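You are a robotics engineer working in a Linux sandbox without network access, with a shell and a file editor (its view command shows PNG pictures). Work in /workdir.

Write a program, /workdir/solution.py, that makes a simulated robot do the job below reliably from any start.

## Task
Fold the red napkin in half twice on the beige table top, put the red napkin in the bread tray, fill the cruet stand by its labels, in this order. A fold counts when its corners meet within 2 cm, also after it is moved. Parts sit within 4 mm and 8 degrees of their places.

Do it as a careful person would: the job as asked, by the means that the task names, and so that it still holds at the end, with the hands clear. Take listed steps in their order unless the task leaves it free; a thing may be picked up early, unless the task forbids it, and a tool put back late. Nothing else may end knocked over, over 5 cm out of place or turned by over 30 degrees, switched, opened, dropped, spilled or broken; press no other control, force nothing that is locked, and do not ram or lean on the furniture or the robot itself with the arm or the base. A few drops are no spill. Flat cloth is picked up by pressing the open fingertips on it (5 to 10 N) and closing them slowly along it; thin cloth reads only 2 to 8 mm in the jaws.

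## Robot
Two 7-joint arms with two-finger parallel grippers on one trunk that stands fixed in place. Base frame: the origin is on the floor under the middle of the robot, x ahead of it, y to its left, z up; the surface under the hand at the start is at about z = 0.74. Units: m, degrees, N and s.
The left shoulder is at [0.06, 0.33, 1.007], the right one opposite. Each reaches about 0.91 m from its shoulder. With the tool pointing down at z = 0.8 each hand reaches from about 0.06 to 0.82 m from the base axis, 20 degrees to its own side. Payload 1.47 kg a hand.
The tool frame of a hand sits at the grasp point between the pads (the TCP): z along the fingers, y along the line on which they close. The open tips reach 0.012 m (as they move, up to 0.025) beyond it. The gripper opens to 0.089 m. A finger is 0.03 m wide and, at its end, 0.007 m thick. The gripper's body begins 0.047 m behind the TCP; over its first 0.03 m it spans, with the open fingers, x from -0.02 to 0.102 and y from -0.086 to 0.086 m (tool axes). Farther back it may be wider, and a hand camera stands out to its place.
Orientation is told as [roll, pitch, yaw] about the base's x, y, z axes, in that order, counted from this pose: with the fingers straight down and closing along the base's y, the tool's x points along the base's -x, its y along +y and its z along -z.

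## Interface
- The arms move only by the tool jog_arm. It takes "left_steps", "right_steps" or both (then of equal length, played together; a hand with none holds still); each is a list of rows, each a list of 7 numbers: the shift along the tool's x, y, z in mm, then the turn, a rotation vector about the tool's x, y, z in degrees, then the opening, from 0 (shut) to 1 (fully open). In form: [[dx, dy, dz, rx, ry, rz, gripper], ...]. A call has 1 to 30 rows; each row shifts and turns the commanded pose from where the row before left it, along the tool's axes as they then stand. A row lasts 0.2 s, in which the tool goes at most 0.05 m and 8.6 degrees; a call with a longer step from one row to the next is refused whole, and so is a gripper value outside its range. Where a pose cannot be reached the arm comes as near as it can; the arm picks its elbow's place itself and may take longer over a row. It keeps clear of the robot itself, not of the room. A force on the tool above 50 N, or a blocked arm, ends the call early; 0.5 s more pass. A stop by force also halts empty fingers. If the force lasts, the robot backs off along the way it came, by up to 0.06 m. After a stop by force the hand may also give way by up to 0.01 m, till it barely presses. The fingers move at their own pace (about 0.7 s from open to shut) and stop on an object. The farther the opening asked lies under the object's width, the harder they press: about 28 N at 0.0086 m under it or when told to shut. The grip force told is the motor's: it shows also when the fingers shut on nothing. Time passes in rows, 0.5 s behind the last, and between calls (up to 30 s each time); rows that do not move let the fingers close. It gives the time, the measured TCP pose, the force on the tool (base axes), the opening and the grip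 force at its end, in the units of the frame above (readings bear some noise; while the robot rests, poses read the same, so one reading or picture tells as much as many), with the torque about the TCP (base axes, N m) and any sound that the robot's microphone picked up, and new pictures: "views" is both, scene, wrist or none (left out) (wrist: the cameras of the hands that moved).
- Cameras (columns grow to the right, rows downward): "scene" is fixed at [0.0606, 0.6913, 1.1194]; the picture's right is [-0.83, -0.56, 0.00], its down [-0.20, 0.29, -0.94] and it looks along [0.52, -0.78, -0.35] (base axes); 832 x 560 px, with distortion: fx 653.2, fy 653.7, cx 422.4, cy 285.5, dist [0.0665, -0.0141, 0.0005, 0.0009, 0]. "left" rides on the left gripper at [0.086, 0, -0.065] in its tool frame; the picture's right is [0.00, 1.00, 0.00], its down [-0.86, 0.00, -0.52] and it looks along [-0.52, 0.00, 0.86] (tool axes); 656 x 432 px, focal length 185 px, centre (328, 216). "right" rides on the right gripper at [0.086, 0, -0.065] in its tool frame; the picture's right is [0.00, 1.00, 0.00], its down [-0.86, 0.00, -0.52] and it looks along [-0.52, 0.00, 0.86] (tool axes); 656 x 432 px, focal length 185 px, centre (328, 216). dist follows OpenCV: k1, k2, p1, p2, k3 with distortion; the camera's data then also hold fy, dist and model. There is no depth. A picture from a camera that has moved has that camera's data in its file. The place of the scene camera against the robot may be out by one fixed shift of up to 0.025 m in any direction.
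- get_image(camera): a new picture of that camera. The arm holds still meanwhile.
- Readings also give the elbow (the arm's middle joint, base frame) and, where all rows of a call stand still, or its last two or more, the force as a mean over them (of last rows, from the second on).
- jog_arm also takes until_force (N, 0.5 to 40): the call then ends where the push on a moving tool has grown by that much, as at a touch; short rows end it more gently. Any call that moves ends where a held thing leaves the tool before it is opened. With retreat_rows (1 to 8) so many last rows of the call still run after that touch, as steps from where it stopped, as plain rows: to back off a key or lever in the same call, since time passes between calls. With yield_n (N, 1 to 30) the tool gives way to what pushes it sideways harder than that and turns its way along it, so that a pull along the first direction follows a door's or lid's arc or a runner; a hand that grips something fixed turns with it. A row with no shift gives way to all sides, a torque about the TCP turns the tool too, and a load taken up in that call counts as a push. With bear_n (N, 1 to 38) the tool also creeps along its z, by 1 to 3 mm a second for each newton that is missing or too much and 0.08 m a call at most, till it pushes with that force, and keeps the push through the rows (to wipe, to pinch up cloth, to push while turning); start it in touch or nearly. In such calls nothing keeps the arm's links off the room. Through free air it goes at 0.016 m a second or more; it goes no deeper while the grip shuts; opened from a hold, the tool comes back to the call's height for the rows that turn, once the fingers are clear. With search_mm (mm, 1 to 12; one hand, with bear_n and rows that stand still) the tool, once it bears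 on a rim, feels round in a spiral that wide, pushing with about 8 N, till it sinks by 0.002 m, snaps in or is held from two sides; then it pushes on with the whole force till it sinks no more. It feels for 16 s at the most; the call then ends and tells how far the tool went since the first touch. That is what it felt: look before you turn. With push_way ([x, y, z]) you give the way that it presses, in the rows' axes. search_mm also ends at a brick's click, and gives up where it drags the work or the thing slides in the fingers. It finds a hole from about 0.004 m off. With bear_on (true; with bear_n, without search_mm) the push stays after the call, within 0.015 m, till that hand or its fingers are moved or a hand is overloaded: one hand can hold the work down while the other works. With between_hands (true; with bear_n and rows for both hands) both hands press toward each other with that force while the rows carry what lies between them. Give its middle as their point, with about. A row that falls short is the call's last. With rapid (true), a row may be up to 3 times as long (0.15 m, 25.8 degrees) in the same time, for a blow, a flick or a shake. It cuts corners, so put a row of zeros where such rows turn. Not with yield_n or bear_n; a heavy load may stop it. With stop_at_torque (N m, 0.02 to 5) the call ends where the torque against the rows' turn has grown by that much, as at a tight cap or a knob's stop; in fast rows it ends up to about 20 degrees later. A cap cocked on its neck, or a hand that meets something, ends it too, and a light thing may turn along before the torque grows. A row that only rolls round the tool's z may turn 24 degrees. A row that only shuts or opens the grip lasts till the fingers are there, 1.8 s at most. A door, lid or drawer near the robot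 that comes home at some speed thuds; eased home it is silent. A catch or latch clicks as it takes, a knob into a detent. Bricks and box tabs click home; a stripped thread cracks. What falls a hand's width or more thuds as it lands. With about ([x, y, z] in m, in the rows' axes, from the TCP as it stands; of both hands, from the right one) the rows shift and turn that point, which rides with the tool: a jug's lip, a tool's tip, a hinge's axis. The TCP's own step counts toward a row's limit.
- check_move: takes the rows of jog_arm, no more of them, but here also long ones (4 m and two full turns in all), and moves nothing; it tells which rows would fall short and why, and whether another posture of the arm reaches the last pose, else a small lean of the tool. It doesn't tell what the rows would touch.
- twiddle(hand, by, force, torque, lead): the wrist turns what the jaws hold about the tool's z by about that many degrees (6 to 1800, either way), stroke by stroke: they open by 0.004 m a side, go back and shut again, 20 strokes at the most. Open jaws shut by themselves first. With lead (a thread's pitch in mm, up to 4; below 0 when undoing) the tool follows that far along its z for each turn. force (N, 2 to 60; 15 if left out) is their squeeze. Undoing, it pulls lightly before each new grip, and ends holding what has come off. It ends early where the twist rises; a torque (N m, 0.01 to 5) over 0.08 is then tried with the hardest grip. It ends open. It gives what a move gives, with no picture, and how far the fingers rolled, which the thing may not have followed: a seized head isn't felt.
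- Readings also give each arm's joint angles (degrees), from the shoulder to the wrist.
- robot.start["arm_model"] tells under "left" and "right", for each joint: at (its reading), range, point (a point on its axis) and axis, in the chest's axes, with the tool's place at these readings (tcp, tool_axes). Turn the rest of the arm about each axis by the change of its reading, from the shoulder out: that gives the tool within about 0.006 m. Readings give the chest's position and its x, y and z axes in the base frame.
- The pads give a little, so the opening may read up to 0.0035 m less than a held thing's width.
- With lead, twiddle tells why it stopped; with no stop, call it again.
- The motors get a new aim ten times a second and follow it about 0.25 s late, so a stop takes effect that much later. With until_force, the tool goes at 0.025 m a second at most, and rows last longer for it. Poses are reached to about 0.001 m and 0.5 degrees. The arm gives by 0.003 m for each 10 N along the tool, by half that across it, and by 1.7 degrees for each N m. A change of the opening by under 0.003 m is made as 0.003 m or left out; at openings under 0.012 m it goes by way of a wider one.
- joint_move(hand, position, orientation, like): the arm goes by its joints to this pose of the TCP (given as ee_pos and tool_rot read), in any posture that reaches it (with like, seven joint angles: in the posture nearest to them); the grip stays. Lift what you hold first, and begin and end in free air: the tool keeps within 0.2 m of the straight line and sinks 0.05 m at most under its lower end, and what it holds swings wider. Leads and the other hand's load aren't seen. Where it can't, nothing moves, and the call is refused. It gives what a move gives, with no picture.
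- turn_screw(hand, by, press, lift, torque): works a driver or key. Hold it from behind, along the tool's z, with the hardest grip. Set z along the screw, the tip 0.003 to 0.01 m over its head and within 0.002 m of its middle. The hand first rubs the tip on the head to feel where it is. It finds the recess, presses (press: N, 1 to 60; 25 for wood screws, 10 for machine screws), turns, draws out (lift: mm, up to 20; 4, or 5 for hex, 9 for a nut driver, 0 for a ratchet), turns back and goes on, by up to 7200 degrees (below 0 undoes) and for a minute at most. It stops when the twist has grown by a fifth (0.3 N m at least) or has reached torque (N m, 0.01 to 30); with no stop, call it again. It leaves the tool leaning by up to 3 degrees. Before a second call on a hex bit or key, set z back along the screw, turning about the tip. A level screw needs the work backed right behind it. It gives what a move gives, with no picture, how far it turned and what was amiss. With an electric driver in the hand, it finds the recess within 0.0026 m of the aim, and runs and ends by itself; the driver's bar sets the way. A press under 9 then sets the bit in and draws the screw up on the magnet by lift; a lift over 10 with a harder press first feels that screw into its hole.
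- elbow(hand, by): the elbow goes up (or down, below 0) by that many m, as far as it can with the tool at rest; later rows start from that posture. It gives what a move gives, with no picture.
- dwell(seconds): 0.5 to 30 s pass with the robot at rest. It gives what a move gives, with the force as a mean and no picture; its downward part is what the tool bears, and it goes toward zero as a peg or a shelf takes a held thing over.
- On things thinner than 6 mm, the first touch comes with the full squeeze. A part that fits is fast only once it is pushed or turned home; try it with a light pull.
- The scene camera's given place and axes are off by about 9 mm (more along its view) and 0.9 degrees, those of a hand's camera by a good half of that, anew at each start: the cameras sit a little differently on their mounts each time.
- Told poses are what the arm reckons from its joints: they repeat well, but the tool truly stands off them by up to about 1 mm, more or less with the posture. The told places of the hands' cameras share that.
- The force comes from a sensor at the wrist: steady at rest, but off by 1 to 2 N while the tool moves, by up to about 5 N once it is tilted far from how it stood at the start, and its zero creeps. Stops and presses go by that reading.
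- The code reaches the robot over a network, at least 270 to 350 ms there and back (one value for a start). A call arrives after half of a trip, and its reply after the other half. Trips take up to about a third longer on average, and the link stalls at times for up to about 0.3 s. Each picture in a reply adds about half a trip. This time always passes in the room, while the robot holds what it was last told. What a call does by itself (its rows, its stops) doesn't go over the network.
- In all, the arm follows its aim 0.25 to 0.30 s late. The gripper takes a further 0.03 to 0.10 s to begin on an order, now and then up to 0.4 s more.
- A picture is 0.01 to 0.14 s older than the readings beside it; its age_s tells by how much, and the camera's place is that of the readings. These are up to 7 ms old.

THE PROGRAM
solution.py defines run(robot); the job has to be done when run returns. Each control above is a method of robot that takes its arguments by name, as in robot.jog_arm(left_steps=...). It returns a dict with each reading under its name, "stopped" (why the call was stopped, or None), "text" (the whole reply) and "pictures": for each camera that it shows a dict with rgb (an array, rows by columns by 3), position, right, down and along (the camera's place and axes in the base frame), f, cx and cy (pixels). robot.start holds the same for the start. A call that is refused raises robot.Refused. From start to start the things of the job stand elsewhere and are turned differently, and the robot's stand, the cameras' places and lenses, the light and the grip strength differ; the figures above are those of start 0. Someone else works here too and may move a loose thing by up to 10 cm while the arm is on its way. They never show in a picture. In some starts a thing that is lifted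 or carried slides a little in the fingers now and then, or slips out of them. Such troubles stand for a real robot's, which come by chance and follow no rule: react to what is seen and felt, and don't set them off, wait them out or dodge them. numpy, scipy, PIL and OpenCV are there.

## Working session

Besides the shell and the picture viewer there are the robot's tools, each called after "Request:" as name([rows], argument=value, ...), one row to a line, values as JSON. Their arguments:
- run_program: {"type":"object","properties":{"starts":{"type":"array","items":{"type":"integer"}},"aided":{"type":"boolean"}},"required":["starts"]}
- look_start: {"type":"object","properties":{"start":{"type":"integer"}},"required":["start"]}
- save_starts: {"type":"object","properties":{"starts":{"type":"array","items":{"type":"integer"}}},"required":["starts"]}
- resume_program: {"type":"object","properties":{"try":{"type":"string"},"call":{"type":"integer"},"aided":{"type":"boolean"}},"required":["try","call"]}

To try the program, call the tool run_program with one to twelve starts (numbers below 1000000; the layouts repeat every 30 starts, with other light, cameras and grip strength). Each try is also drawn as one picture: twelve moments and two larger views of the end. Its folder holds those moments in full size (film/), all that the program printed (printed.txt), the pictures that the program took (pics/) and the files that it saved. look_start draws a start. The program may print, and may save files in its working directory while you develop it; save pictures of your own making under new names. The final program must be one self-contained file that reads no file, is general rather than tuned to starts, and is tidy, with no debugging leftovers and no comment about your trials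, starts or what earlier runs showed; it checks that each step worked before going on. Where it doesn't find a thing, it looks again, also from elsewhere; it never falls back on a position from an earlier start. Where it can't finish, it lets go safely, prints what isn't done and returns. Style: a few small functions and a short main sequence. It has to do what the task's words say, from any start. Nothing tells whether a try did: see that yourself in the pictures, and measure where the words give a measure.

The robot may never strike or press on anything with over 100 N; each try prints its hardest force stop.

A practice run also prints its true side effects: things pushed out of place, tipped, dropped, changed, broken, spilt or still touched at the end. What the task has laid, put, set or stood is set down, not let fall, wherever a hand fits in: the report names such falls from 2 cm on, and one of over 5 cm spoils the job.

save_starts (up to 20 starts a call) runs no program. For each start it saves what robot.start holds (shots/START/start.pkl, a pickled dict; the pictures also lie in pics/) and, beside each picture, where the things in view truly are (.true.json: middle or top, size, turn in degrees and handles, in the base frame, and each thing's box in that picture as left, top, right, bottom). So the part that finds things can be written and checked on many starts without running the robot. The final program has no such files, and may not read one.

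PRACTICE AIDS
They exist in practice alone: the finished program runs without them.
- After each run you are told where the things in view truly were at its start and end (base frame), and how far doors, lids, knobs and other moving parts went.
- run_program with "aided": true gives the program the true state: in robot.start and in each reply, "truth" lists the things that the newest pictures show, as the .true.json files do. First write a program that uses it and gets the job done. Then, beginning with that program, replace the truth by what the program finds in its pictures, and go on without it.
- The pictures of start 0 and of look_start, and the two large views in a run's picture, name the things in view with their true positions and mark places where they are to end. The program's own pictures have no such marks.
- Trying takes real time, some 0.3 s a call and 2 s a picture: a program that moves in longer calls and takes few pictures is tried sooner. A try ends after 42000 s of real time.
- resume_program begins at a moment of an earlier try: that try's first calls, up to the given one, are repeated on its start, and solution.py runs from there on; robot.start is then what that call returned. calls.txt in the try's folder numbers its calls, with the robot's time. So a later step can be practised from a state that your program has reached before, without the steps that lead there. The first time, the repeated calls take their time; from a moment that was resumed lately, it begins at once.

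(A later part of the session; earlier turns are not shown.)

```bash
cd /workdir; cat src/c_find.py src/d_napkin.py
```

```text
# ---------------------------------------------------------------- finding rigid things

SHORT, TALL = 0.062, 0.095
CRUETS = {"salt": SHORT, "pepper": SHORT, "oil": TALL, "vinegar": TALL, "herbs": SHORT}
BODY_COLOURS = {"salt": (-0.14, -0.01, -0.03), "pepper": (-0.85, 0, -0.02), "oil": (-0.5, 0.13, 0.54),
                "vinegar": (-0.75, 0.17, 0.04), "herbs": (-0.68, -0.33, 0.24)}
LABEL_COLOURS = {"salt": (0.01, -0.05, -0.12), "pepper": (-0.4, -0.05, -0.14), "oil": (-0.38, 0.1, 0.78),
                 "vinegar": (-0.33, 0.09, -0.07), "herbs": (-0.18, -0.22, 0.02)}
RING_PITCH, RING_FLOOR, RING_TOP = 0.05, 0.005, 0.025


def edge_score(views, outline):
    """How well outlines follow edges in the views, from 0 to 1; outline(view) gives their points and tangents."""
    total, seen, most = 0, 0, 0
    for view in views:
        points, tangents = outline(view)
        u, v = np.moveaxis(unit(view.project(points + 0.002 * tangents) - view.project(points)), -1, 0)
        uu, uv, vv = np.moveaxis(view.sample(view.slopes, points), -1, 0)
        along = uu * u * u + 2 * uv * u * v + vv * v * v
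        rise = np.maximum(np.sqrt(np.abs(uu + vv - along)) - np.sqrt(np.abs(along)), 0)
        weight = view.sees(points)
        total, seen, most = total + (weight * rise / (rise + 0.08)).sum(-1), seen + weight.sum(-1), points.shape[-2]
    return total / np.maximum(seen, 0.8 * most * min(len(views), 2))


def refine(score, guess, steps):
    """Climb from a guess to the nearest top of score; returns the place and its score."""
    offsets = grid(*[(0, -1, 1, -2, 2)] * len(guess)) * steps
    for scale in (0.5, 0.25, 0.1):
        values = score(guess + scale * offsets)
        guess = guess + scale * offsets[values.argmax()]
    return guess, values.max()


def search(score, middle, reach, steps):
    """The best place within reach of middle, and its score."""
    places = middle + grid(*[np.arange(-r, r + s / 2, s) for r, s in zip(reach, steps)])
    values = np.concatenate([score(places[i:i + 3000]) for i in range(0, len(places), 3000)])
    return max((refine(score, place, steps) for place in places[np.argsort(-values)[:4]]), key=lambda hit: hit[1])


def placed(places, points, directions=False):
    """Points (or directions) of a thing's own frame, for the thing standing at each (x, y, turn)."""
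    turned_points = points @ turned(np.outer(places[:, 2], UP)).mT
    return turned_points if directions else turned_points + np.c_[places[:, :2], np.full(len(places), TABLE_Z)][:, None]


def segments(ends, count):
    """Points and tangents along straight lines."""
    ends = np.array(ends, float)
    points = np.linspace(ends[:, 0], ends[:, 1], count, axis=1)
    return points.reshape(-1, 3), unit(ends[:, 1] - ends[:, 0]).repeat(count, 0)


def circle(centre, radius, count):
    out = np.c_[heading(np.arange(count) * 360 / count), np.zeros(count)]
    return centre + radius * out, np.cross(UP, out)


def find_shape(views, parts, middle, reach, steps):
    """Where a thing with these outline parts stands, as (x, y, turn), and how well it fits there."""
    points, tangents = (np.concatenate(column) for column in zip(*parts))

    def score(places):
        outline = placed(places, points), placed(places, tangents, directions=True)
        return edge_score(views, lambda view: outline)

    return search(score, middle, reach, vec(steps))


def find_table(views):
    """The table's middle, from its near and left edges."""
    edges = segments([[(-0.378, -0.1, 0), (-0.378, 0.34, 0)], [(-0.36, 0.359, 0), (0.1, 0.359, 0)]], 25)
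    return find_shape(views, [edges], vec(0.63, 0.02, 0), (0.14, 0.14, 0), (0.003, 0.003, 1))


def find_tray(views, middle, reach):
    sides = [[turned(turn * UP) @ (0.115, y, 0.035) for y in (-0.09, 0.09)] for turn in range(0, 360, 90)]
    return find_shape(views, [segments(sides, 8)], middle, reach, (0.005, 0.005, 3))


def tray_box(tray):
    return box(vec(tray[:2], TABLE_Z), (0.1, 0.1, 0.018), (0, 0, tray[2]), 0.018)


def slots(stand, x=0.0, z=RING_FLOOR):
    """The five places along the stand, from left to right."""
    return placed(stand[None], np.array([(x, RING_PITCH * (2 - i), z) for i in range(5)]))[0]


def find_stand(views, middle, reach):
    """The stand's middle ring and its turn, from the rims of the rings and the frames of the labels."""
    parts = []
    for y in RING_PITCH * np.arange(-2, 3):
        parts.append(circle(vec(0, y, RING_TOP), 0.0185, 8))
        parts.append(segments([[(x, y - 0.014, 0.004), (x, y + 0.014, 0.004)] for x in (-0.0265, -0.0405)], 2))
        parts.append(segments([[(-0.03, y + s, 0.004), (-0.037, y + s, 0.004)] for s in (-0.022, 0.022)], 2))
    return find_shape(views, parts, middle, reach, (0.003, 0.003, 1.5))


def read_labels(views, stand):
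    """Which ring belongs to each cruet, from the colours of the labels."""
    points = slots(stand, -0.0335, 0.004)[:, None] + np.outer(np.linspace(-0.017, 0.017, 9), vec(heading(stand[2] + 90), 0))
    seen = np.concatenate([view.sees(points) for view in views], 1)
    colours = np.concatenate([view.sample(view.colours, points) for view in views], 1)
    misfit = [(likeness(colours, colour) * seen).sum(1) / np.maximum(seen.sum(1), 1) for colour in LABEL_COLOURS.values()]
    return dict(zip(LABEL_COLOURS, linear_sum_assignment(misfit, maximize=True)[1]))


def likeness(colours, colour):
    return np.exp(-0.5 * norm((colours - colour) / (vec(0.33, 0.07, 0.09) + vec(0, 0.2, 0.2) * np.abs(colour))) ** 2)


def cap_outline(feet, height, wider=0.0):
    """Points and tangents round the caps of cruets that stand with their feet at these points."""
    points, tangents = circle((height - 0.0045) * UP, (0.0135 if height == SHORT else 0.0085) + wider, 12)
    return feet[:, None] + points, tangents


def cap_contrast(view, feet, height, margin):
    """How much cooler in colour than its surroundings the place of each cap is, from -1 to 1."""
    inner, outer = (view.sample(view.warmth, cap_outline(feet, height, wider)[0]) for wider in (-margin, margin))
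    return np.tanh((outer - inner) / 0.12).mean(1)


def cap_fit(view, feet, height):
    """How well a cap seen from close by fits at each place."""
    rim, beside = (edge_score([view], lambda _: cap_outline(feet, height, wider)) for wider in (0, 0.003))
    return cap_contrast(view, feet, height, 0.0015) + rim - 0.5 * beside


def cruet_signs(views, feet, name):
    """How well the cap, the sides and the colour of a cruet show at each place; near views count most."""
    values, weights, height = [], [], CRUETS[name]
    for view in views:
        towards = unit(view.position - feet - 0.04 * UP) * (1, 1, 0)
        levels, across = np.outer(vec(0.28, 0.43, 0.58) * height, UP), 0.0155 * np.cross(UP, unit(towards))
        front = (feet + 0.014 * unit(towards))[:, None] + levels
        sides = np.concatenate([(feet + side * across)[:, None] + levels for side in (-1, 1)], 1)
        values.append([cap_contrast(view, feet, height, 0.003), edge_score([view], lambda _: (sides, UP)),
                       likeness(view.sample(view.colours, front), BODY_COLOURS[name]).mean(1)])
        slant = view.sees(front).all(1) * np.clip(4 * norm(towards) - 0.5, 0, 1)
        weights.append(np.minimum(0.33 / norm(view.position - feet), 1) ** 2
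                       * [view.sees(cap_outline(feet, height, 0.003)[0]).all(1), slant, slant])
    return (np.array(values) * weights).sum(0) / np.maximum(np.sum(weights, 0), 1)


def find_cruets(views, table, stand, tray):
    """The feet of the cruets that stand upright on the table or in the stand."""
    feet = at_height(table + grid(np.arange(-0.37, 0.22, 0.004), np.arange(-0.35, 0.355, 0.004)), TABLE_Z)
    free = (norm(feet[:, None] - slots(stand)).min(1) > 0.032) & (distance_to(feet + 0.018 * UP, [tray_box(tray)]) > 0.004)
    feet = np.concatenate([feet[free], slots(stand)])
    scores, found = {}, {}
    for name in CRUETS:
        cap, sides, colour = cruet_signs(views, feet, name)
        scores[name] = (1.3 * cap + 0.55 * sides + 0.4 * colour) * np.minimum(colour + 0.6, 1)
    while scores:
        name = max(scores, key=lambda name: scores[name].max())
        score = scores.pop(name)
        log('  cruet', name, feet[score.argmax()], round(score.max(), 2))
        if score.max() > 0.75:
            found[name] = feet[score.argmax()]
            scores = {other: score * (norm(feet - found[name]) > 0.028) for other, score in scores.items()}
    return found


# ---------------------------------------------------------------- seeing the napkin

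SIDE = 0.32


def spread_place(table):
    """Where the napkin is spread: on the table's near left quarter, and nearer its edge if the table is far off."""
    return table + (np.interp(table[0], (0.66, 0.71), (-0.175, -0.198)), 0.17)


def redness(view):
    return view.tones @ np.float32([1, -2, 1])


def cloth_box(views, table):
    """A list with the box round the napkin, if it is in sight."""
    try:
        centre, size, turn = cv2.minAreaRect(np.float32(Napkin(views, table + (-0.15, 0.05)).outline))
    except Failed:
        return []
    return [box(vec(centre, TABLE_Z), vec(size, 0.12) / 2, turn * UP)]


class Napkin:
    """The napkin's outline where all views agree on it, anticlockwise with a point every 2 mm."""

    def __init__(self, views, middle, z=TABLE_Z + 0.002):
        cells = grid(*[np.arange(-0.3, 0.3, 0.001)] * 2) + middle
        points = np.c_[cells, np.full(len(cells), z)]
        seen = np.array([view.sees(points) for view in views])
        red = np.array([view.sample(redness(view), points) for view in views]) > 0.25
        mask = ((red | ~seen).all(0) & seen.any(0)).reshape(600, 600).astype(np.uint8)
        mask = cv2.morphologyEx(mask, cv2.MORPH_OPEN, np.ones((3, 3)))
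        contours = cv2.findContours(mask, cv2.RETR_EXTERNAL, cv2.CHAIN_APPROX_NONE)[0]
        contour = max(contours, key=cv2.contourArea, default=np.zeros((1, 1, 2), np.int32))
        self.area = cv2.contourArea(contour) * 1e-6 / SIDE ** 2
        if self.area < 0.08:
            raise Failed("the napkin is not in sight")
        line = gaussian_filter1d(cells[0] + 0.001 * contour[:, 0, ::-1], 1.5, axis=0, mode="wrap")
        run = np.r_[0, np.cumsum(norm(np.diff(line, axis=0)))]
        self.outline = np.stack([np.interp(np.arange(0, run[-1], 0.002), run, part) for part in line.T], 1)

    def at(self, index):
        return self.outline[index % len(self.outline)]

    def angles(self, span):
        """The inner angle at every point of the outline, measured over span points each way."""
        ahead, back = (np.roll(self.outline, shift, 0) - self.outline for shift in (-span, span))
        return (bearing(back) - bearing(ahead)) % 360

    def tips(self):
        angles = self.angles(12)
        return np.flatnonzero((angles == minimum_filter1d(angles, 31, mode="wrap")) & (angles < 135))

    def straight_run(self, tip, way):
        """For how many points the outline runs nearly straight on from a tip."""
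        points = self.at(tip + way * np.arange(166)) - self.at(tip)
        bulge = np.tril(np.abs(left_of(unit(points)) @ points.T)).max(1)
        return int(np.argmax(np.r_[bulge > 0.004 + 0.03 * norm(points), True])) - 1

    def corner(self, way, among=True):
        """The outermost corner in a direction, where the two edges that lead to it cross."""
        index = np.where(among, self.outline @ way, -np.inf).argmax()
        lines = [(self.at(index + side * np.arange(4, 11)).mean(0), self.at(index + side * np.arange(11, 18)).mean(0))
                 for side in (-1, 1)]
        normals = np.array([left_of(unit(b - a)) for a, b in lines])
        crossing = np.linalg.lstsq(normals, [n @ a for n, (a, b) in zip(normals, lines)])[0]
        return crossing if norm(crossing - self.at(index)) < 0.008 else self.at(index)

    def corners(self):
        """The four outermost corners, anticlockwise from the near right one."""
        turn = wrap(cv2.minAreaRect(np.float32(1000 * self.outline))[2], 0, 90)
        return np.array([self.corner(way) for way in heading(turn + vec(-135, -45, 45, 135))])

    def crossings(self, point, way):
        """Where a line through the napkin crosses its outline."""
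        off, along = np.abs((self.outline - point) @ left_of(way)), (self.outline - self.outline.mean(0)) @ way
        ends = self.outline[[np.where(side * along > 0, off, 1).argmin() for side in (-1, 1)]]
        return point + np.outer((ends - point) @ way, way)

    def missing(self):
        """How much of each corner is missing, going by the middles of its two edges."""
        corners, normals, levels = self.corners(), [], []
        for a, b in zip(corners, np.roll(corners, -1, 0)):
            ends = self.outline[norm(self.outline - (a + np.outer([0.25, 0.75], b - a))[:, None]).argmin(1)]
            normals.append(left_of(unit(ends[1] - ends[0])))
            levels.append(normals[-1] @ ends[0])
        crossings = [np.linalg.lstsq([normals[i - 1], normals[i]], [levels[i - 1], levels[i]])[0] for i in range(4)]
        return norm(np.array(crossings)[:, None] - self.outline).min(1)

    def flaws(self):
        """How much the right, far, left and near edges lack, in length and at their corners."""
        missing = self.missing()
        return np.maximum(missing, np.roll(missing, -1)) + np.maximum(0.312 - side_lengths(self.corners()), 0)


def side_lengths(corners):
    return norm(np.roll(corners, -1, 0) - corners)


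def lookouts(rig, middle):
    return {hand: arm.in_reach(vec(middle + (0, 0.1 * arm.sign), 1.03, 90 * arm.sign, 0, 0)) for hand, arm in rig.arms.items()}


def gather(rig, middle):
    """Bring both hands, from wherever they are, over the napkin's place."""
    rig.travel_both(lookouts(rig, middle))


def look_at_napkin(rig, middle):
    rig.move({hand: dict(to=pose, opening=OPEN) for hand, pose in lookouts(rig, middle).items()})
    return Napkin([rig.look(hand) for hand in HANDS], middle)
```

```bash
cd /workdir; cat src/f_cloth.py src/dev.py
```

```text
# ---------------------------------------------------------------- handling cloth
# A hold is (offset, spin, lean): a hand's place, spin and lean along the line that the hands share.

PINCH_WIDTH, PINCH_Z, HEM_DEPTH = 0.04, 0.767, 0.021
STILL = vec(0, 0)


def hold_poses(rig, holds, place, z, line):
    return {hand: rig.arms[hand].in_reach(vec(place + offset * heading(line), z, line + spin, lean * heading(line)))
            for hand, (offset, spin, lean) in holds.items()}


def widened(holds, by):
    return {hand: (offset + by / 2 * np.sign(offset), spin, lean) for hand, (offset, spin, lean) in holds.items()}


def hand_spin(arm, at, axis, turn, goal):
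    """A spin along this axis that leaves the wrist room to turn on by turn on its way to goal."""
    outward = bearing(np.array([at, goal]) - arm.shoulder[:2])
    spins = wrap(axis + vec(0, 180), outward[0])
    strain = np.maximum(np.abs(spins - outward[0]), np.abs(spins + turn - outward[1]))
    return spins[(np.maximum(strain, 160) - arm.sign * np.sin(np.radians(spins + turn))).argmin()]


def room_to_pinch(scene, pose):
    """Whether both fingertips would rest on the table there, clear of all else."""
    if abs(tool_axes(pose)[2, 1]) > 0.08 or pose[0] < scene.table[0] - 0.36 or pose[1] > scene.table[1] + 0.345:
        return False
    return room_for(*hand_balls(pose[:3] - 0.005 * UP, tool_axes(pose), PINCH_WIDTH), scene.obstacles()) > 0.003


def hands_apart(poses):
    (left, radii), (right, _) = (hand_balls(pose[:3], tool_axes(pose), PINCH_WIDTH) for pose in poses.values())
    return (norm(left[:, None] - right) - radii[:, None] - radii).min() > 0.02


def touch_down(rig, poses, opening):
    """Bring the fingertips from above to just over the table; rises again if something is in the way."""
    stopped = rig.move({hand: [dict(to=pose + (0, 0, 0.08, 0, 0, 0), opening=opening), dict(to=pose, rows=3)]
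                        for hand, pose in poses.items()}, step=0.048)
    if stopped:
        rig.move({hand: dict(by=(0, 0, 0.06)) for hand in poses})
    return not stopped


def pinch(rig, poses, outward=STILL, force=7, opening=PINCH_WIDTH):
    """Pinch up the cloth at each hand's pose and lift it a little; lets go again unless all hands hold some.

    At an edge that faces outward the inner finger stands still, so that the rest of the cloth stays put.
    """
    if not touch_down(rig, poses, opening):
        return False
    for _ in range(3):
        if (gap := max(map(rig.width, poses))) > 0.015:
            rig.opening.update(dict.fromkeys(poses, gap))
            shut = dict(opening=0, by=vec(outward * (0.003 - gap / 2), 0), rows=gap / (0.004 if outward.any() else 0.007))
            rig.move({hand: [dict(rows=5), shut] for hand in poses}, bear_n=force)
    rig.move({hand: dict(by=(0, 0, 0.02)) for hand in poses})
    peek(rig, 'pinched')
    if holds_cloth(rig, poses):
        return True
    rig.move({hand: dict(z=pose[2] + 0.004) for hand, pose in poses.items()})
    let_go(rig, poses, outward, opening)
    return False


def holds_cloth(rig, hands):
    return all(0.0006 < rig.width(hand) < 0.02 for hand in hands)


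def let_go(rig, hands, way=STILL, opening=PINCH_WIDTH):
    """Open the fingers and rise. Given a way, one finger holds the cloth down and the other strokes it flat that way."""
    if way.any():
        stroke = dict(opening=opening, by=vec(way * (opening / 2 - 0.002), -1.3 * opening ** 2), rows=opening / 0.006)
        rig.move({hand: [dict(rows=5), stroke] for hand in hands}, bear_n=7)
    else:
        rig.move({hand: dict(opening=opening, rows=3) for hand in hands})
    rig.move({hand: dict(by=(0, 0, 0.07), rows=3) for hand in hands})


def carry(rig, holds, stops):
    """Take the held cloth through (place, height, line, rows) stops."""
    poses = [(hold_poses(rig, holds, place, z, line), rows) for place, z, line, rows in stops]
    return rig.move({hand: [dict(to=pose[hand], rows=rows) for pose, rows in poses] for hand in holds}, step=0.048)


def hoist(rig, holds, lines, place, z):
    """Lift the held cloth clear and bring it to hang over a place, turning it from one line to the other."""
    here = np.mean([rig.pose(hand)[:2] for hand in holds], 0)
    carry(rig, holds, [(here + share * (place - here), z - 0.1 * (1 - share) * (z > 1), np.interp(share, (0, 1), lines), 3)
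                       for share in (0.1, 0.6, 1, 1)])
    peek(rig, 'hang', 'scene')


def lay(rig, holds, lines, end, side, length):
    """Lift cloth that will hang by this length and lay it down as far as end.

    The hands move to the right of their line, or with side -1 to its left.
    """
    way, touch, line = side * heading(lines[1] - 90), TABLE_Z + 0.002 + length, lines[1]
    start, low = end - (length - 0.01) * way, PINCH_Z + 0.002
    hoist(rig, holds, lines, start - 0.03 * way, touch + 0.03)
    carry(rig, holds, [(start + 0.02 * way, touch - 0.012, line, 3), (end - 0.015 * way, low + 0.016, line, length / 0.026),
                       (end, low, line, 2)])
    peek(rig, 'laid')


# ---------------------------------------------------------------- spreading the napkin

def hem_spots(napkin, first, last, way):
    """Choices of (place, outward) for pinching near both ends of a straight stretch of outline, and the way inward."""
    along = unit(napkin.at(last) - napkin.at(first))
    inward = HEM_DEPTH * way * left_of(along)
    return [[(napkin.at(end + side * way * slide) + inward, -side * along) for slide in (7, 14, 21, 28)]
            for end, side in ((first, 1), (last, -1))], inward


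def lifting_pairs(napkin, free_side, turn):
    """Pairs of places that may be neighbouring corners, as (merit, choices, inward or None).

    What hung lowest, towards free_side, is the surest; with turn, the right edge comes first.
    """
    angles, free = napkin.angles(12), free_side * (napkin.outline - napkin.outline.mean(0))[:, 0]
    for pair in map(list, itertools.combinations(napkin.tips(), 2)):
        tips = napkin.outline[pair]
        outward = [unit(napkin.at(tip) - (napkin.at(tip - 12) + napkin.at(tip + 12)) / 2) for tip in pair]
        merit = 1.5 * min(norm(tips[0] - tips[1]), SIDE) + 2 * free[pair].max() - 0.0015 * np.maximum(angles[pair] - 90, 0).sum()
        yield (merit - (napkin.area > 0.7),
               [[(tip - depth * out, out) for depth in (0.019, 0.03, 0.045)] for tip, out in zip(tips, outward)], None)
    for tip, way in itertools.product(napkin.tips(), (-1, 1) if free_side else ()):
        count = napkin.straight_run(tip, way)
        pair = [tip, min((tip + way * np.arange(max(count - 20, 0), count + 1)) % len(angles), key=lambda i: angles[i])]
        length, blunt = norm(napkin.at(pair[0]) - napkin.at(pair[1])), np.minimum(np.abs(angles[pair] - 90), 60)
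        if length > 0.17:
            yield (0.3 + 1.5 * length + np.sort(free[pair]) @ (0.3, 2) - blunt @ (0.002, 0.001), *hem_spots(napkin, *pair, way))
    if napkin.area > 0.85:
        ends, flaws = norm(napkin.corners()[:, None] - napkin.outline).argmin(1), napkin.flaws()
        for side, liking in enumerate((0.03 if turn else -0.007, 0.008 * free_side, -0.1, -0.008 * free_side)):
            yield 2 + liking - flaws[side], *hem_spots(napkin, *ends[[side, side - 3]], 1)


def plan_pinches(rig, scene, choices):
    """Poses for both hands at the first free choices, the line between them, and the holds along it."""
    spots = [next(((at, out) for at, out in end if room_to_pinch(scene, vec(at, PINCH_Z, bearing(out), 0, 0))), None)
             for end in choices]
    if None in spots:
        return None
    spots.sort(key=lambda spot: -spot[0] @ (0.2, 1))
    across = spots[0][0] - spots[1][0]
    line, poses, holds = wrap(bearing(across), 90), {}, {}
    for (hand, arm), (at, out) in zip(rig.arms.items(), spots):
        turn, offset = wrap(90 * arm.sign - bearing(out), 90 - line), arm.sign * (norm(across) / 2 + 0.003)
        spin = hand_spin(arm, at, bearing(out), turn, scene.spread + (-0.15, offset))
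        poses[hand], holds[hand] = arm.in_reach(vec(at, PINCH_Z, spin, 0, 0)), (offset, spin + turn - 90, 0)
    if all(room_to_pinch(scene, pose) for pose in poses.values()) and hands_apart(poses):
        if hands_apart(hold_poses(rig, holds, scene.spread, 1, 90)):
            return poses, line, holds
    return None


def lay_out(rig, scene, holds, line, free_side):
    """Lay the napkin, held by a hem, flat with its free edge far from the robot (1) or near it (-1)."""
    lay(rig, holds, (line, 90), scene.spread - (0.124 * free_side, 0), -free_side, SIDE - 0.02)
    let_go(rig, holds, vec(-free_side, 0))
    return free_side


def shake_out(rig, scene, poses, line, holds, inward):
    """Lift the napkin by two places, let it hang and lay it out; returns the side of its free edge."""
    log('pair', inward is not None, False, poses['left'].round(2), poses['right'].round(2))
    if not pinch(rig, poses, STILL if inward is None else -unit(inward)):
        return None
    if inward is not None:
        return lay_out(rig, scene, holds, line, np.sign(heading(line - 90) @ inward))
    middle = scene.spread
    carry(rig, widened(holds, 0.04), [(middle + (0, 0.04), 1.0, 90, 1)])
    rig.move({"right": dict(to=vec(middle[0], rig.pose("left")[1] - 0.37))}, until_force=2.5)
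    span = min(rig.pose("left")[1] - rig.pose("right")[1] - 0.01, 0.3)
    lay(rig, widened(holds, span - 2 * holds["left"][0]), (90, 90), middle - (0.11, 0), -1, 0.25)
    let_go(rig, holds)
    return 1


def fetch(rig, scene, napkin):
    """With one hand, draw a napkin that two hands cannot get at into the open."""
    log('pair F F')
    middle, arm = scene.spread, rig.arms["left"]
    spots = napkin.outline[::5] + 0.025 * left_of(unit(np.roll(napkin.outline, -3, 0) - np.roll(napkin.outline, 3, 0)))[::5]
    for spot, spin in itertools.product(sorted(spots, key=lambda spot: norm(spot - middle + (0.1, -0.1))), (0, 45, -45, 90)):
        if room_to_pinch(scene, vec(spot, PINCH_Z, spin, 0, 0)):
            if room_to_pinch(scene, pose := arm.in_reach(vec(spot, PINCH_Z, spin, 0, 0))):
                break
    else:
        raise Failed("the napkin cannot be reached")
    rig.rest("right")
    if pinch(rig, {"left": pose}):
        lay(rig, {"left": (0, spin - 90, 0)}, (90, 90), middle + (-0.07, 0.03), -1, 0.24)
        let_go(rig, ["left"])
    gather(rig, middle)
    return 1


def spread(rig, scene):
    """Work the napkin open until it lies flat."""
    chance, free_side, best, flawed = np.random.default_rng(rig.robot.calls), 0, 0, 0
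    for k in range(ROUNDS):
        rig.robot.tag = f'look{k}'
        napkin = look_at_napkin(rig, scene.spread)
        log('ROUND', k, 'call', rig.robot.calls, 'area', round(napkin.area, 3), side_lengths(napkin.corners()), napkin.missing()); nap()
        if napkin.area > 0.9 and napkin.flaws().max() < 0.0125:
            return napkin
        doubt, best = 0.08 * (napkin.area < best + 0.03 and napkin.area < 0.8), max(best, napkin.area)
        flawed += napkin.area > 0.85
        pairs = sorted(lifting_pairs(napkin, free_side, flawed % 3 == 0), key=lambda pair: doubt * chance.normal() - pair[0])
        plan = next(((*plan, inward) for _, choices, inward in pairs if (plan := plan_pinches(rig, scene, choices))), None)
        free_side = (shake_out(rig, scene, *plan) if plan else fetch(rig, scene, napkin)) or free_side
    raise Failed("the napkin does not lie flat")


# ---------------------------------------------------------------- folding the napkin

FOLD_AT, FOLD_LINE = vec(-0.185, 0.18), 25


def edge_holds(rig, ends, depth, goal_line, inset=0.014, leans=(0, 0)):
    """Poses, line and holds for the hands near both ends of an edge (given anticlockwise), this deep inside it."""
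    left, right = sorted(ends, key=lambda end: -end @ (0.2, 1))
    line, holds = wrap(bearing(left - right), 90), {}
    for (hand, arm), end, lean in zip(rig.arms.items(), (left, right), leans):
        spin = hand_spin(arm, end, line, goal_line - line, end)
        holds[hand] = (arm.sign * (norm(left - right) / 2 - inset), spin - line, lean)
    place = ends.mean(0) + depth * left_of(unit(ends[1] - ends[0]))
    return hold_poses(rig, holds, place, PINCH_Z, line), line, holds


def free_corners(rig, place, way):
    """The two corners that lie ahead of the hands, each as its own hand sees it."""
    found = []
    for hand in HANDS:
        napkin = Napkin([rig.look(hand)], place)
        sideways = unit(rig.pose(hand)[:2] - place)
        found.append(napkin.corner(way + sideways, (napkin.outline - place) @ way > 0.045))
    return np.array(found)


def first_fold(rig, scene, napkin):
    """Lift the napkin by a hem, lay its lower half down, and set the held corners on the free ones.

    Returns the way that the hems then face, or None if the napkin is still unfolded.
    """
    for ends in napkin.corners()[[[3, 0], [1, 2], [0, 1]]]:
        poses, line, holds = edge_holds(rig, ends, HEM_DEPTH, FOLD_LINE)
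        if all(room_to_pinch(scene, pose) for pose in poses.values()):
            break
    outward = -left_of(unit(ends[1] - ends[0]))
    log('pair', True, False, poses['left'].round(2), poses['right'].round(2))
    if not pinch(rig, poses, outward):
        return None
    side = np.sign(heading(line - 90) @ outward)
    way, taut = side * heading(FOLD_LINE - 90), widened(holds, 0.004)
    hem = scene.table + FOLD_AT + SIDE / 4 * way
    for _ in range(2):
        hoist(rig, taut, (line, FOLD_LINE), hem + 0.025 * way, PINCH_Z + SIDE)
        carry(rig, taut, [(hem - back * way, PINCH_Z + height, FOLD_LINE, rows) for back, height, rows in
                          ((-0.01, 0.292, 2), (0.06, 0.27, 3), (0.2, 0.143, 7), (0.195, 0.11, 2), (0.14, 0.086, 4))])
        rig.robot.tag = 'half'
        targets, line = free_corners(rig, hem - 0.14 * way, way), FOLD_LINE
        excess = norm(targets[0] - targets[1]) - norm(ends[0] - ends[1])
        log('targets', targets.round(3).tolist(), 'span', round(norm(targets[0] - targets[1]), 3), round(excess, 3), (targets - hem) @ way); nap('half')
        if holds_cloth(rig, holds) and abs(excess) < 0.018 and np.ptp(targets @ way) < 0.025:
            break
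    else:
        lay_out(rig, scene, taut, line, -side)
        return None
    line = wrap(bearing(targets[0] - targets[1]), FOLD_LINE)
    way, holds = side * heading(line - 90), widened(holds, min(excess, 0.004))
    end = targets.mean(0) - 0.031 * way
    carry(rig, holds, [(end, PINCH_Z + 0.03, line, 4), (end, PINCH_Z + 0.004, line, 3)])
    peek(rig, 'laid', *holds)
    let_go(rig, holds, way)
    return way


def hem_ends(rig, hand, middle, hem_way):
    """Both ends of the doubled napkin's hems, as seen by the hand that has pinched their middle."""
    view = rig.look(hand)
    return np.array([Napkin([view], middle + 0.3 * way).corner(hem_way + way) for way in np.outer((-1, 1), left_of(hem_way))])


def lay_doubled(rig, holds, end, line, length):
    """Lift cloth that is pinched along its middle, and draw it down towards the robot as far as end."""
    along, touch = heading(line - 90), PINCH_Z + length
    hoist(rig, holds, (line, line), end + 0.21 * along, touch + 0.03)
    carry(rig, holds, [(end + ahead * along, z, line, rows) for ahead, z, rows in
                       ((0.19, touch, 2), (0.14, touch - 0.015, 2), (0.085, touch - 0.055, 3), (0.015, PINCH_Z + 0.02, 5),
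                        (0, PINCH_Z + 0.004, 2))])


def slide(rig, start, end, turn):
    """Press on the napkin's middle, and slide and turn it on the table."""
    arm = rig.arms["left"]
    spin = bearing(start - arm.shoulder[:2]) + 45 - turn / 2
    if touch_down(rig, {"left": arm.in_reach(vec(start, PINCH_Z - 0.002, spin, 0, 0))}, 0.08):
        rig.move({"left": [dict(rows=5), dict(by=vec(end - start, 0), spin=spin + turn)]}, step=0.015, bear_n=6)
        rig.move({"left": dict(by=(0, 0, 0.07), rows=3)})


def put_in_tray(rig, scene, napkin, open_way, depth=0.024):
    """Draw the folded napkin by its second fold over the tray's rim, so that its corners stay on each other."""
    way, corners = heading(scene.tray[2] - 90), napkin.corners()
    facing = max(left_of(unit(corners - np.roll(corners, -1, 0))), key=lambda out: -out @ open_way)
    rig.rest("right")
    slide(rig, corners.mean(0), scene.tray[:2] - 0.25 * way, wrap(bearing(way) - bearing(facing)))
    rig.move({"left": dict(to=vec(scene.tray[:2] - 0.2 * way, 0.98, 0, 0, 0), opening=OPEN)})
    rig.robot.tag = 'slid'
    views = [rig.look("left")]
    napkin = Napkin(views, scene.tray[:2] - 0.25 * way); nap('slid')
    log('tray', scene.tray, find_tray(views, scene.tray, (0.02, 0.02, 9)))
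    ends = np.array([napkin.corner(way + side * left_of(way)) for side in (-1, 1)])
    line = bearing(ends[1] - ends[0])
    grip = max(napkin.crossings(ends.mean(0), way), key=lambda end: end @ way) - depth * way
    holds = {"left": (0, 0, 0)}
    if not pinch(rig, hold_poses(rig, holds, grip, PINCH_Z + 0.003, line), heading(line - 90), 10):
        return False
    peek(rig, 'taken', 'left')
    middle, line, high = scene.tray[:2], scene.tray[2], PINCH_Z + 0.08
    carry(rig, holds, [(middle - 0.15 * way, high, line, 5), (middle - 0.06 * way, high, line, 6)])
    peek(rig, 'hang', 'scene')
    carry(rig, holds, [(middle + 0.02 * way, PINCH_Z + 0.04, line, 6), (middle + 0.07 * way, PINCH_Z + 0.02, line, 4),
                       (middle + 0.07 * way, PINCH_Z + 0.01, line, 2)])
    peek(rig, 'laid', *holds)
    let_go(rig, holds, opening=0.03)
    return True


# ================================================================ DEV
import os, re, pickle, time, traceback
np.set_printoptions(precision=3, suppress=True, linewidth=170)
START = int(re.findall(r'start(\d+)', os.getcwd())[-1]) if 'start' in os.getcwd() else -1
TRUTH = {}
_log = open('log.txt', 'a') if START >= 0 else None
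_t0 = time.time()
def log(*a):
    if _log: _log.write(' '.join(map(str, a)) + '\n'); _log.flush()
class Spy:
    def __init__(s, robot):
        s.r = robot; s.start = robot.start; s.Refused = robot.Refused; s.n = 0; s.calls = 0; s.last = robot.start; s.tag = ''; s.take(robot.start); s.rig = None
    def take(s, o):
        tr = o.get('truth')
        if tr:
            for t in (tr['things'] if isinstance(tr, dict) else tr): TRUTH[t['name']] = t
        if 'left_ee_pos' in o: s.last = o
    def __getattr__(s, name):
        def f(**kw):
            s.calls += 1
            try: o = getattr(s.r, name)(**kw)
            except s.Refused as e:
                log('REFUSED', name, str(e)[:200]); raise
            s.take(o)
            if o.get('stopped'): log(f'  #{s.calls} t{o.get("time")} STOP', o['stopped'][:90])
            if name != 'get_image':
                m = re.findall(r'(?:sound|heard|thud|click)[^\n]*', o.get('text', ''))
                if m: log(f'  #{s.calls} SOUND', m)
            for h, p in (o.get('pictures') or {}).items():
                pickle.dump(dict(pic=p, truth=dict(TRUTH), last={k: v for k, v in s.last.items() if k not in ('pictures', 'arm_model')},
                                 shift=s.rig.mounts.get(h) if s.rig else None), open(f'shot_{s.calls:03d}_{h}_{s.tag}.pkl', 'wb'))
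            return o
        return f
def say(rig, hand, tag=''):
    o = rig.reading
    log(f"#{rig.robot.calls} t{o['time']} wall{time.time()-_t0:.0f} {tag} {hand}", rig.pose(hand), 'q', rig.joints(hand).round(), 'F', o[hand + '_wrist_force'], 'w', o[hand + '_grip_width'])
def devrig(robot):
    spy = Spy(robot); rig = Rig(spy); spy.rig = rig; return rig
def nap(tag=''):
    n = TRUTH.get('red napkin')
    if n:
        c = np.array(n['own_corners']); d = np.sort([norm(a - b) for a, b in itertools.combinations(c, 2)])
        log('  NAP', tag, n['own_corners'], 'top', n['top_z'], 'mm', (1000 * d).round().astype(int))
def peek(rig, tag, *cams):
    rig.robot.tag = tag
    for c in cams: rig.picture(c)
    for h in HANDS: say(rig, h, tag)
    if cams: nap(tag)
ROUNDS = 8
TRY = int(re.findall(r'runs/(\d+)', os.getcwd())[-1]) if 'runs' in os.getcwd() else 0
NM = dict(salt='salt cellar', pepper='pepper pot', oil='oil cruet', vinegar='vinegar cruet', herbs='herb shaker')
def err(n, p):
    t = TRUTH.get(NM.get(n, 'cruet stand'))
    return f"err {((vec(p)[:2] - t['centre'][:2]) * 1000).round(1)} tilt {t['tilt']} z {t['foot_top_z']}" if t else ''
def compare(sc):
    if TRUTH: log('  cmp', ' '.join(f"{n}:{1000 * norm(sc.cruets[n][:2] - TRUTH[NM[n]]['centre'][:2]):.0f}" if n in sc.cruets else n + ':MISSING' for n in NM if NM[n] in TRUTH), [n for n in NM if TRUTH.get(NM[n], {}).get('tilt', 0) > 10])
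def look(rig, scene, tag):
    rig.robot.tag = 'look' + tag; n = look_at_napkin(rig, scene.spread); rig.picture('scene')
    log('ROUND', tag, 'call', rig.robot.calls, 'area', round(n.area, 3), side_lengths(n.corners()), n.corners().round(3).tolist()); nap(); return n
```

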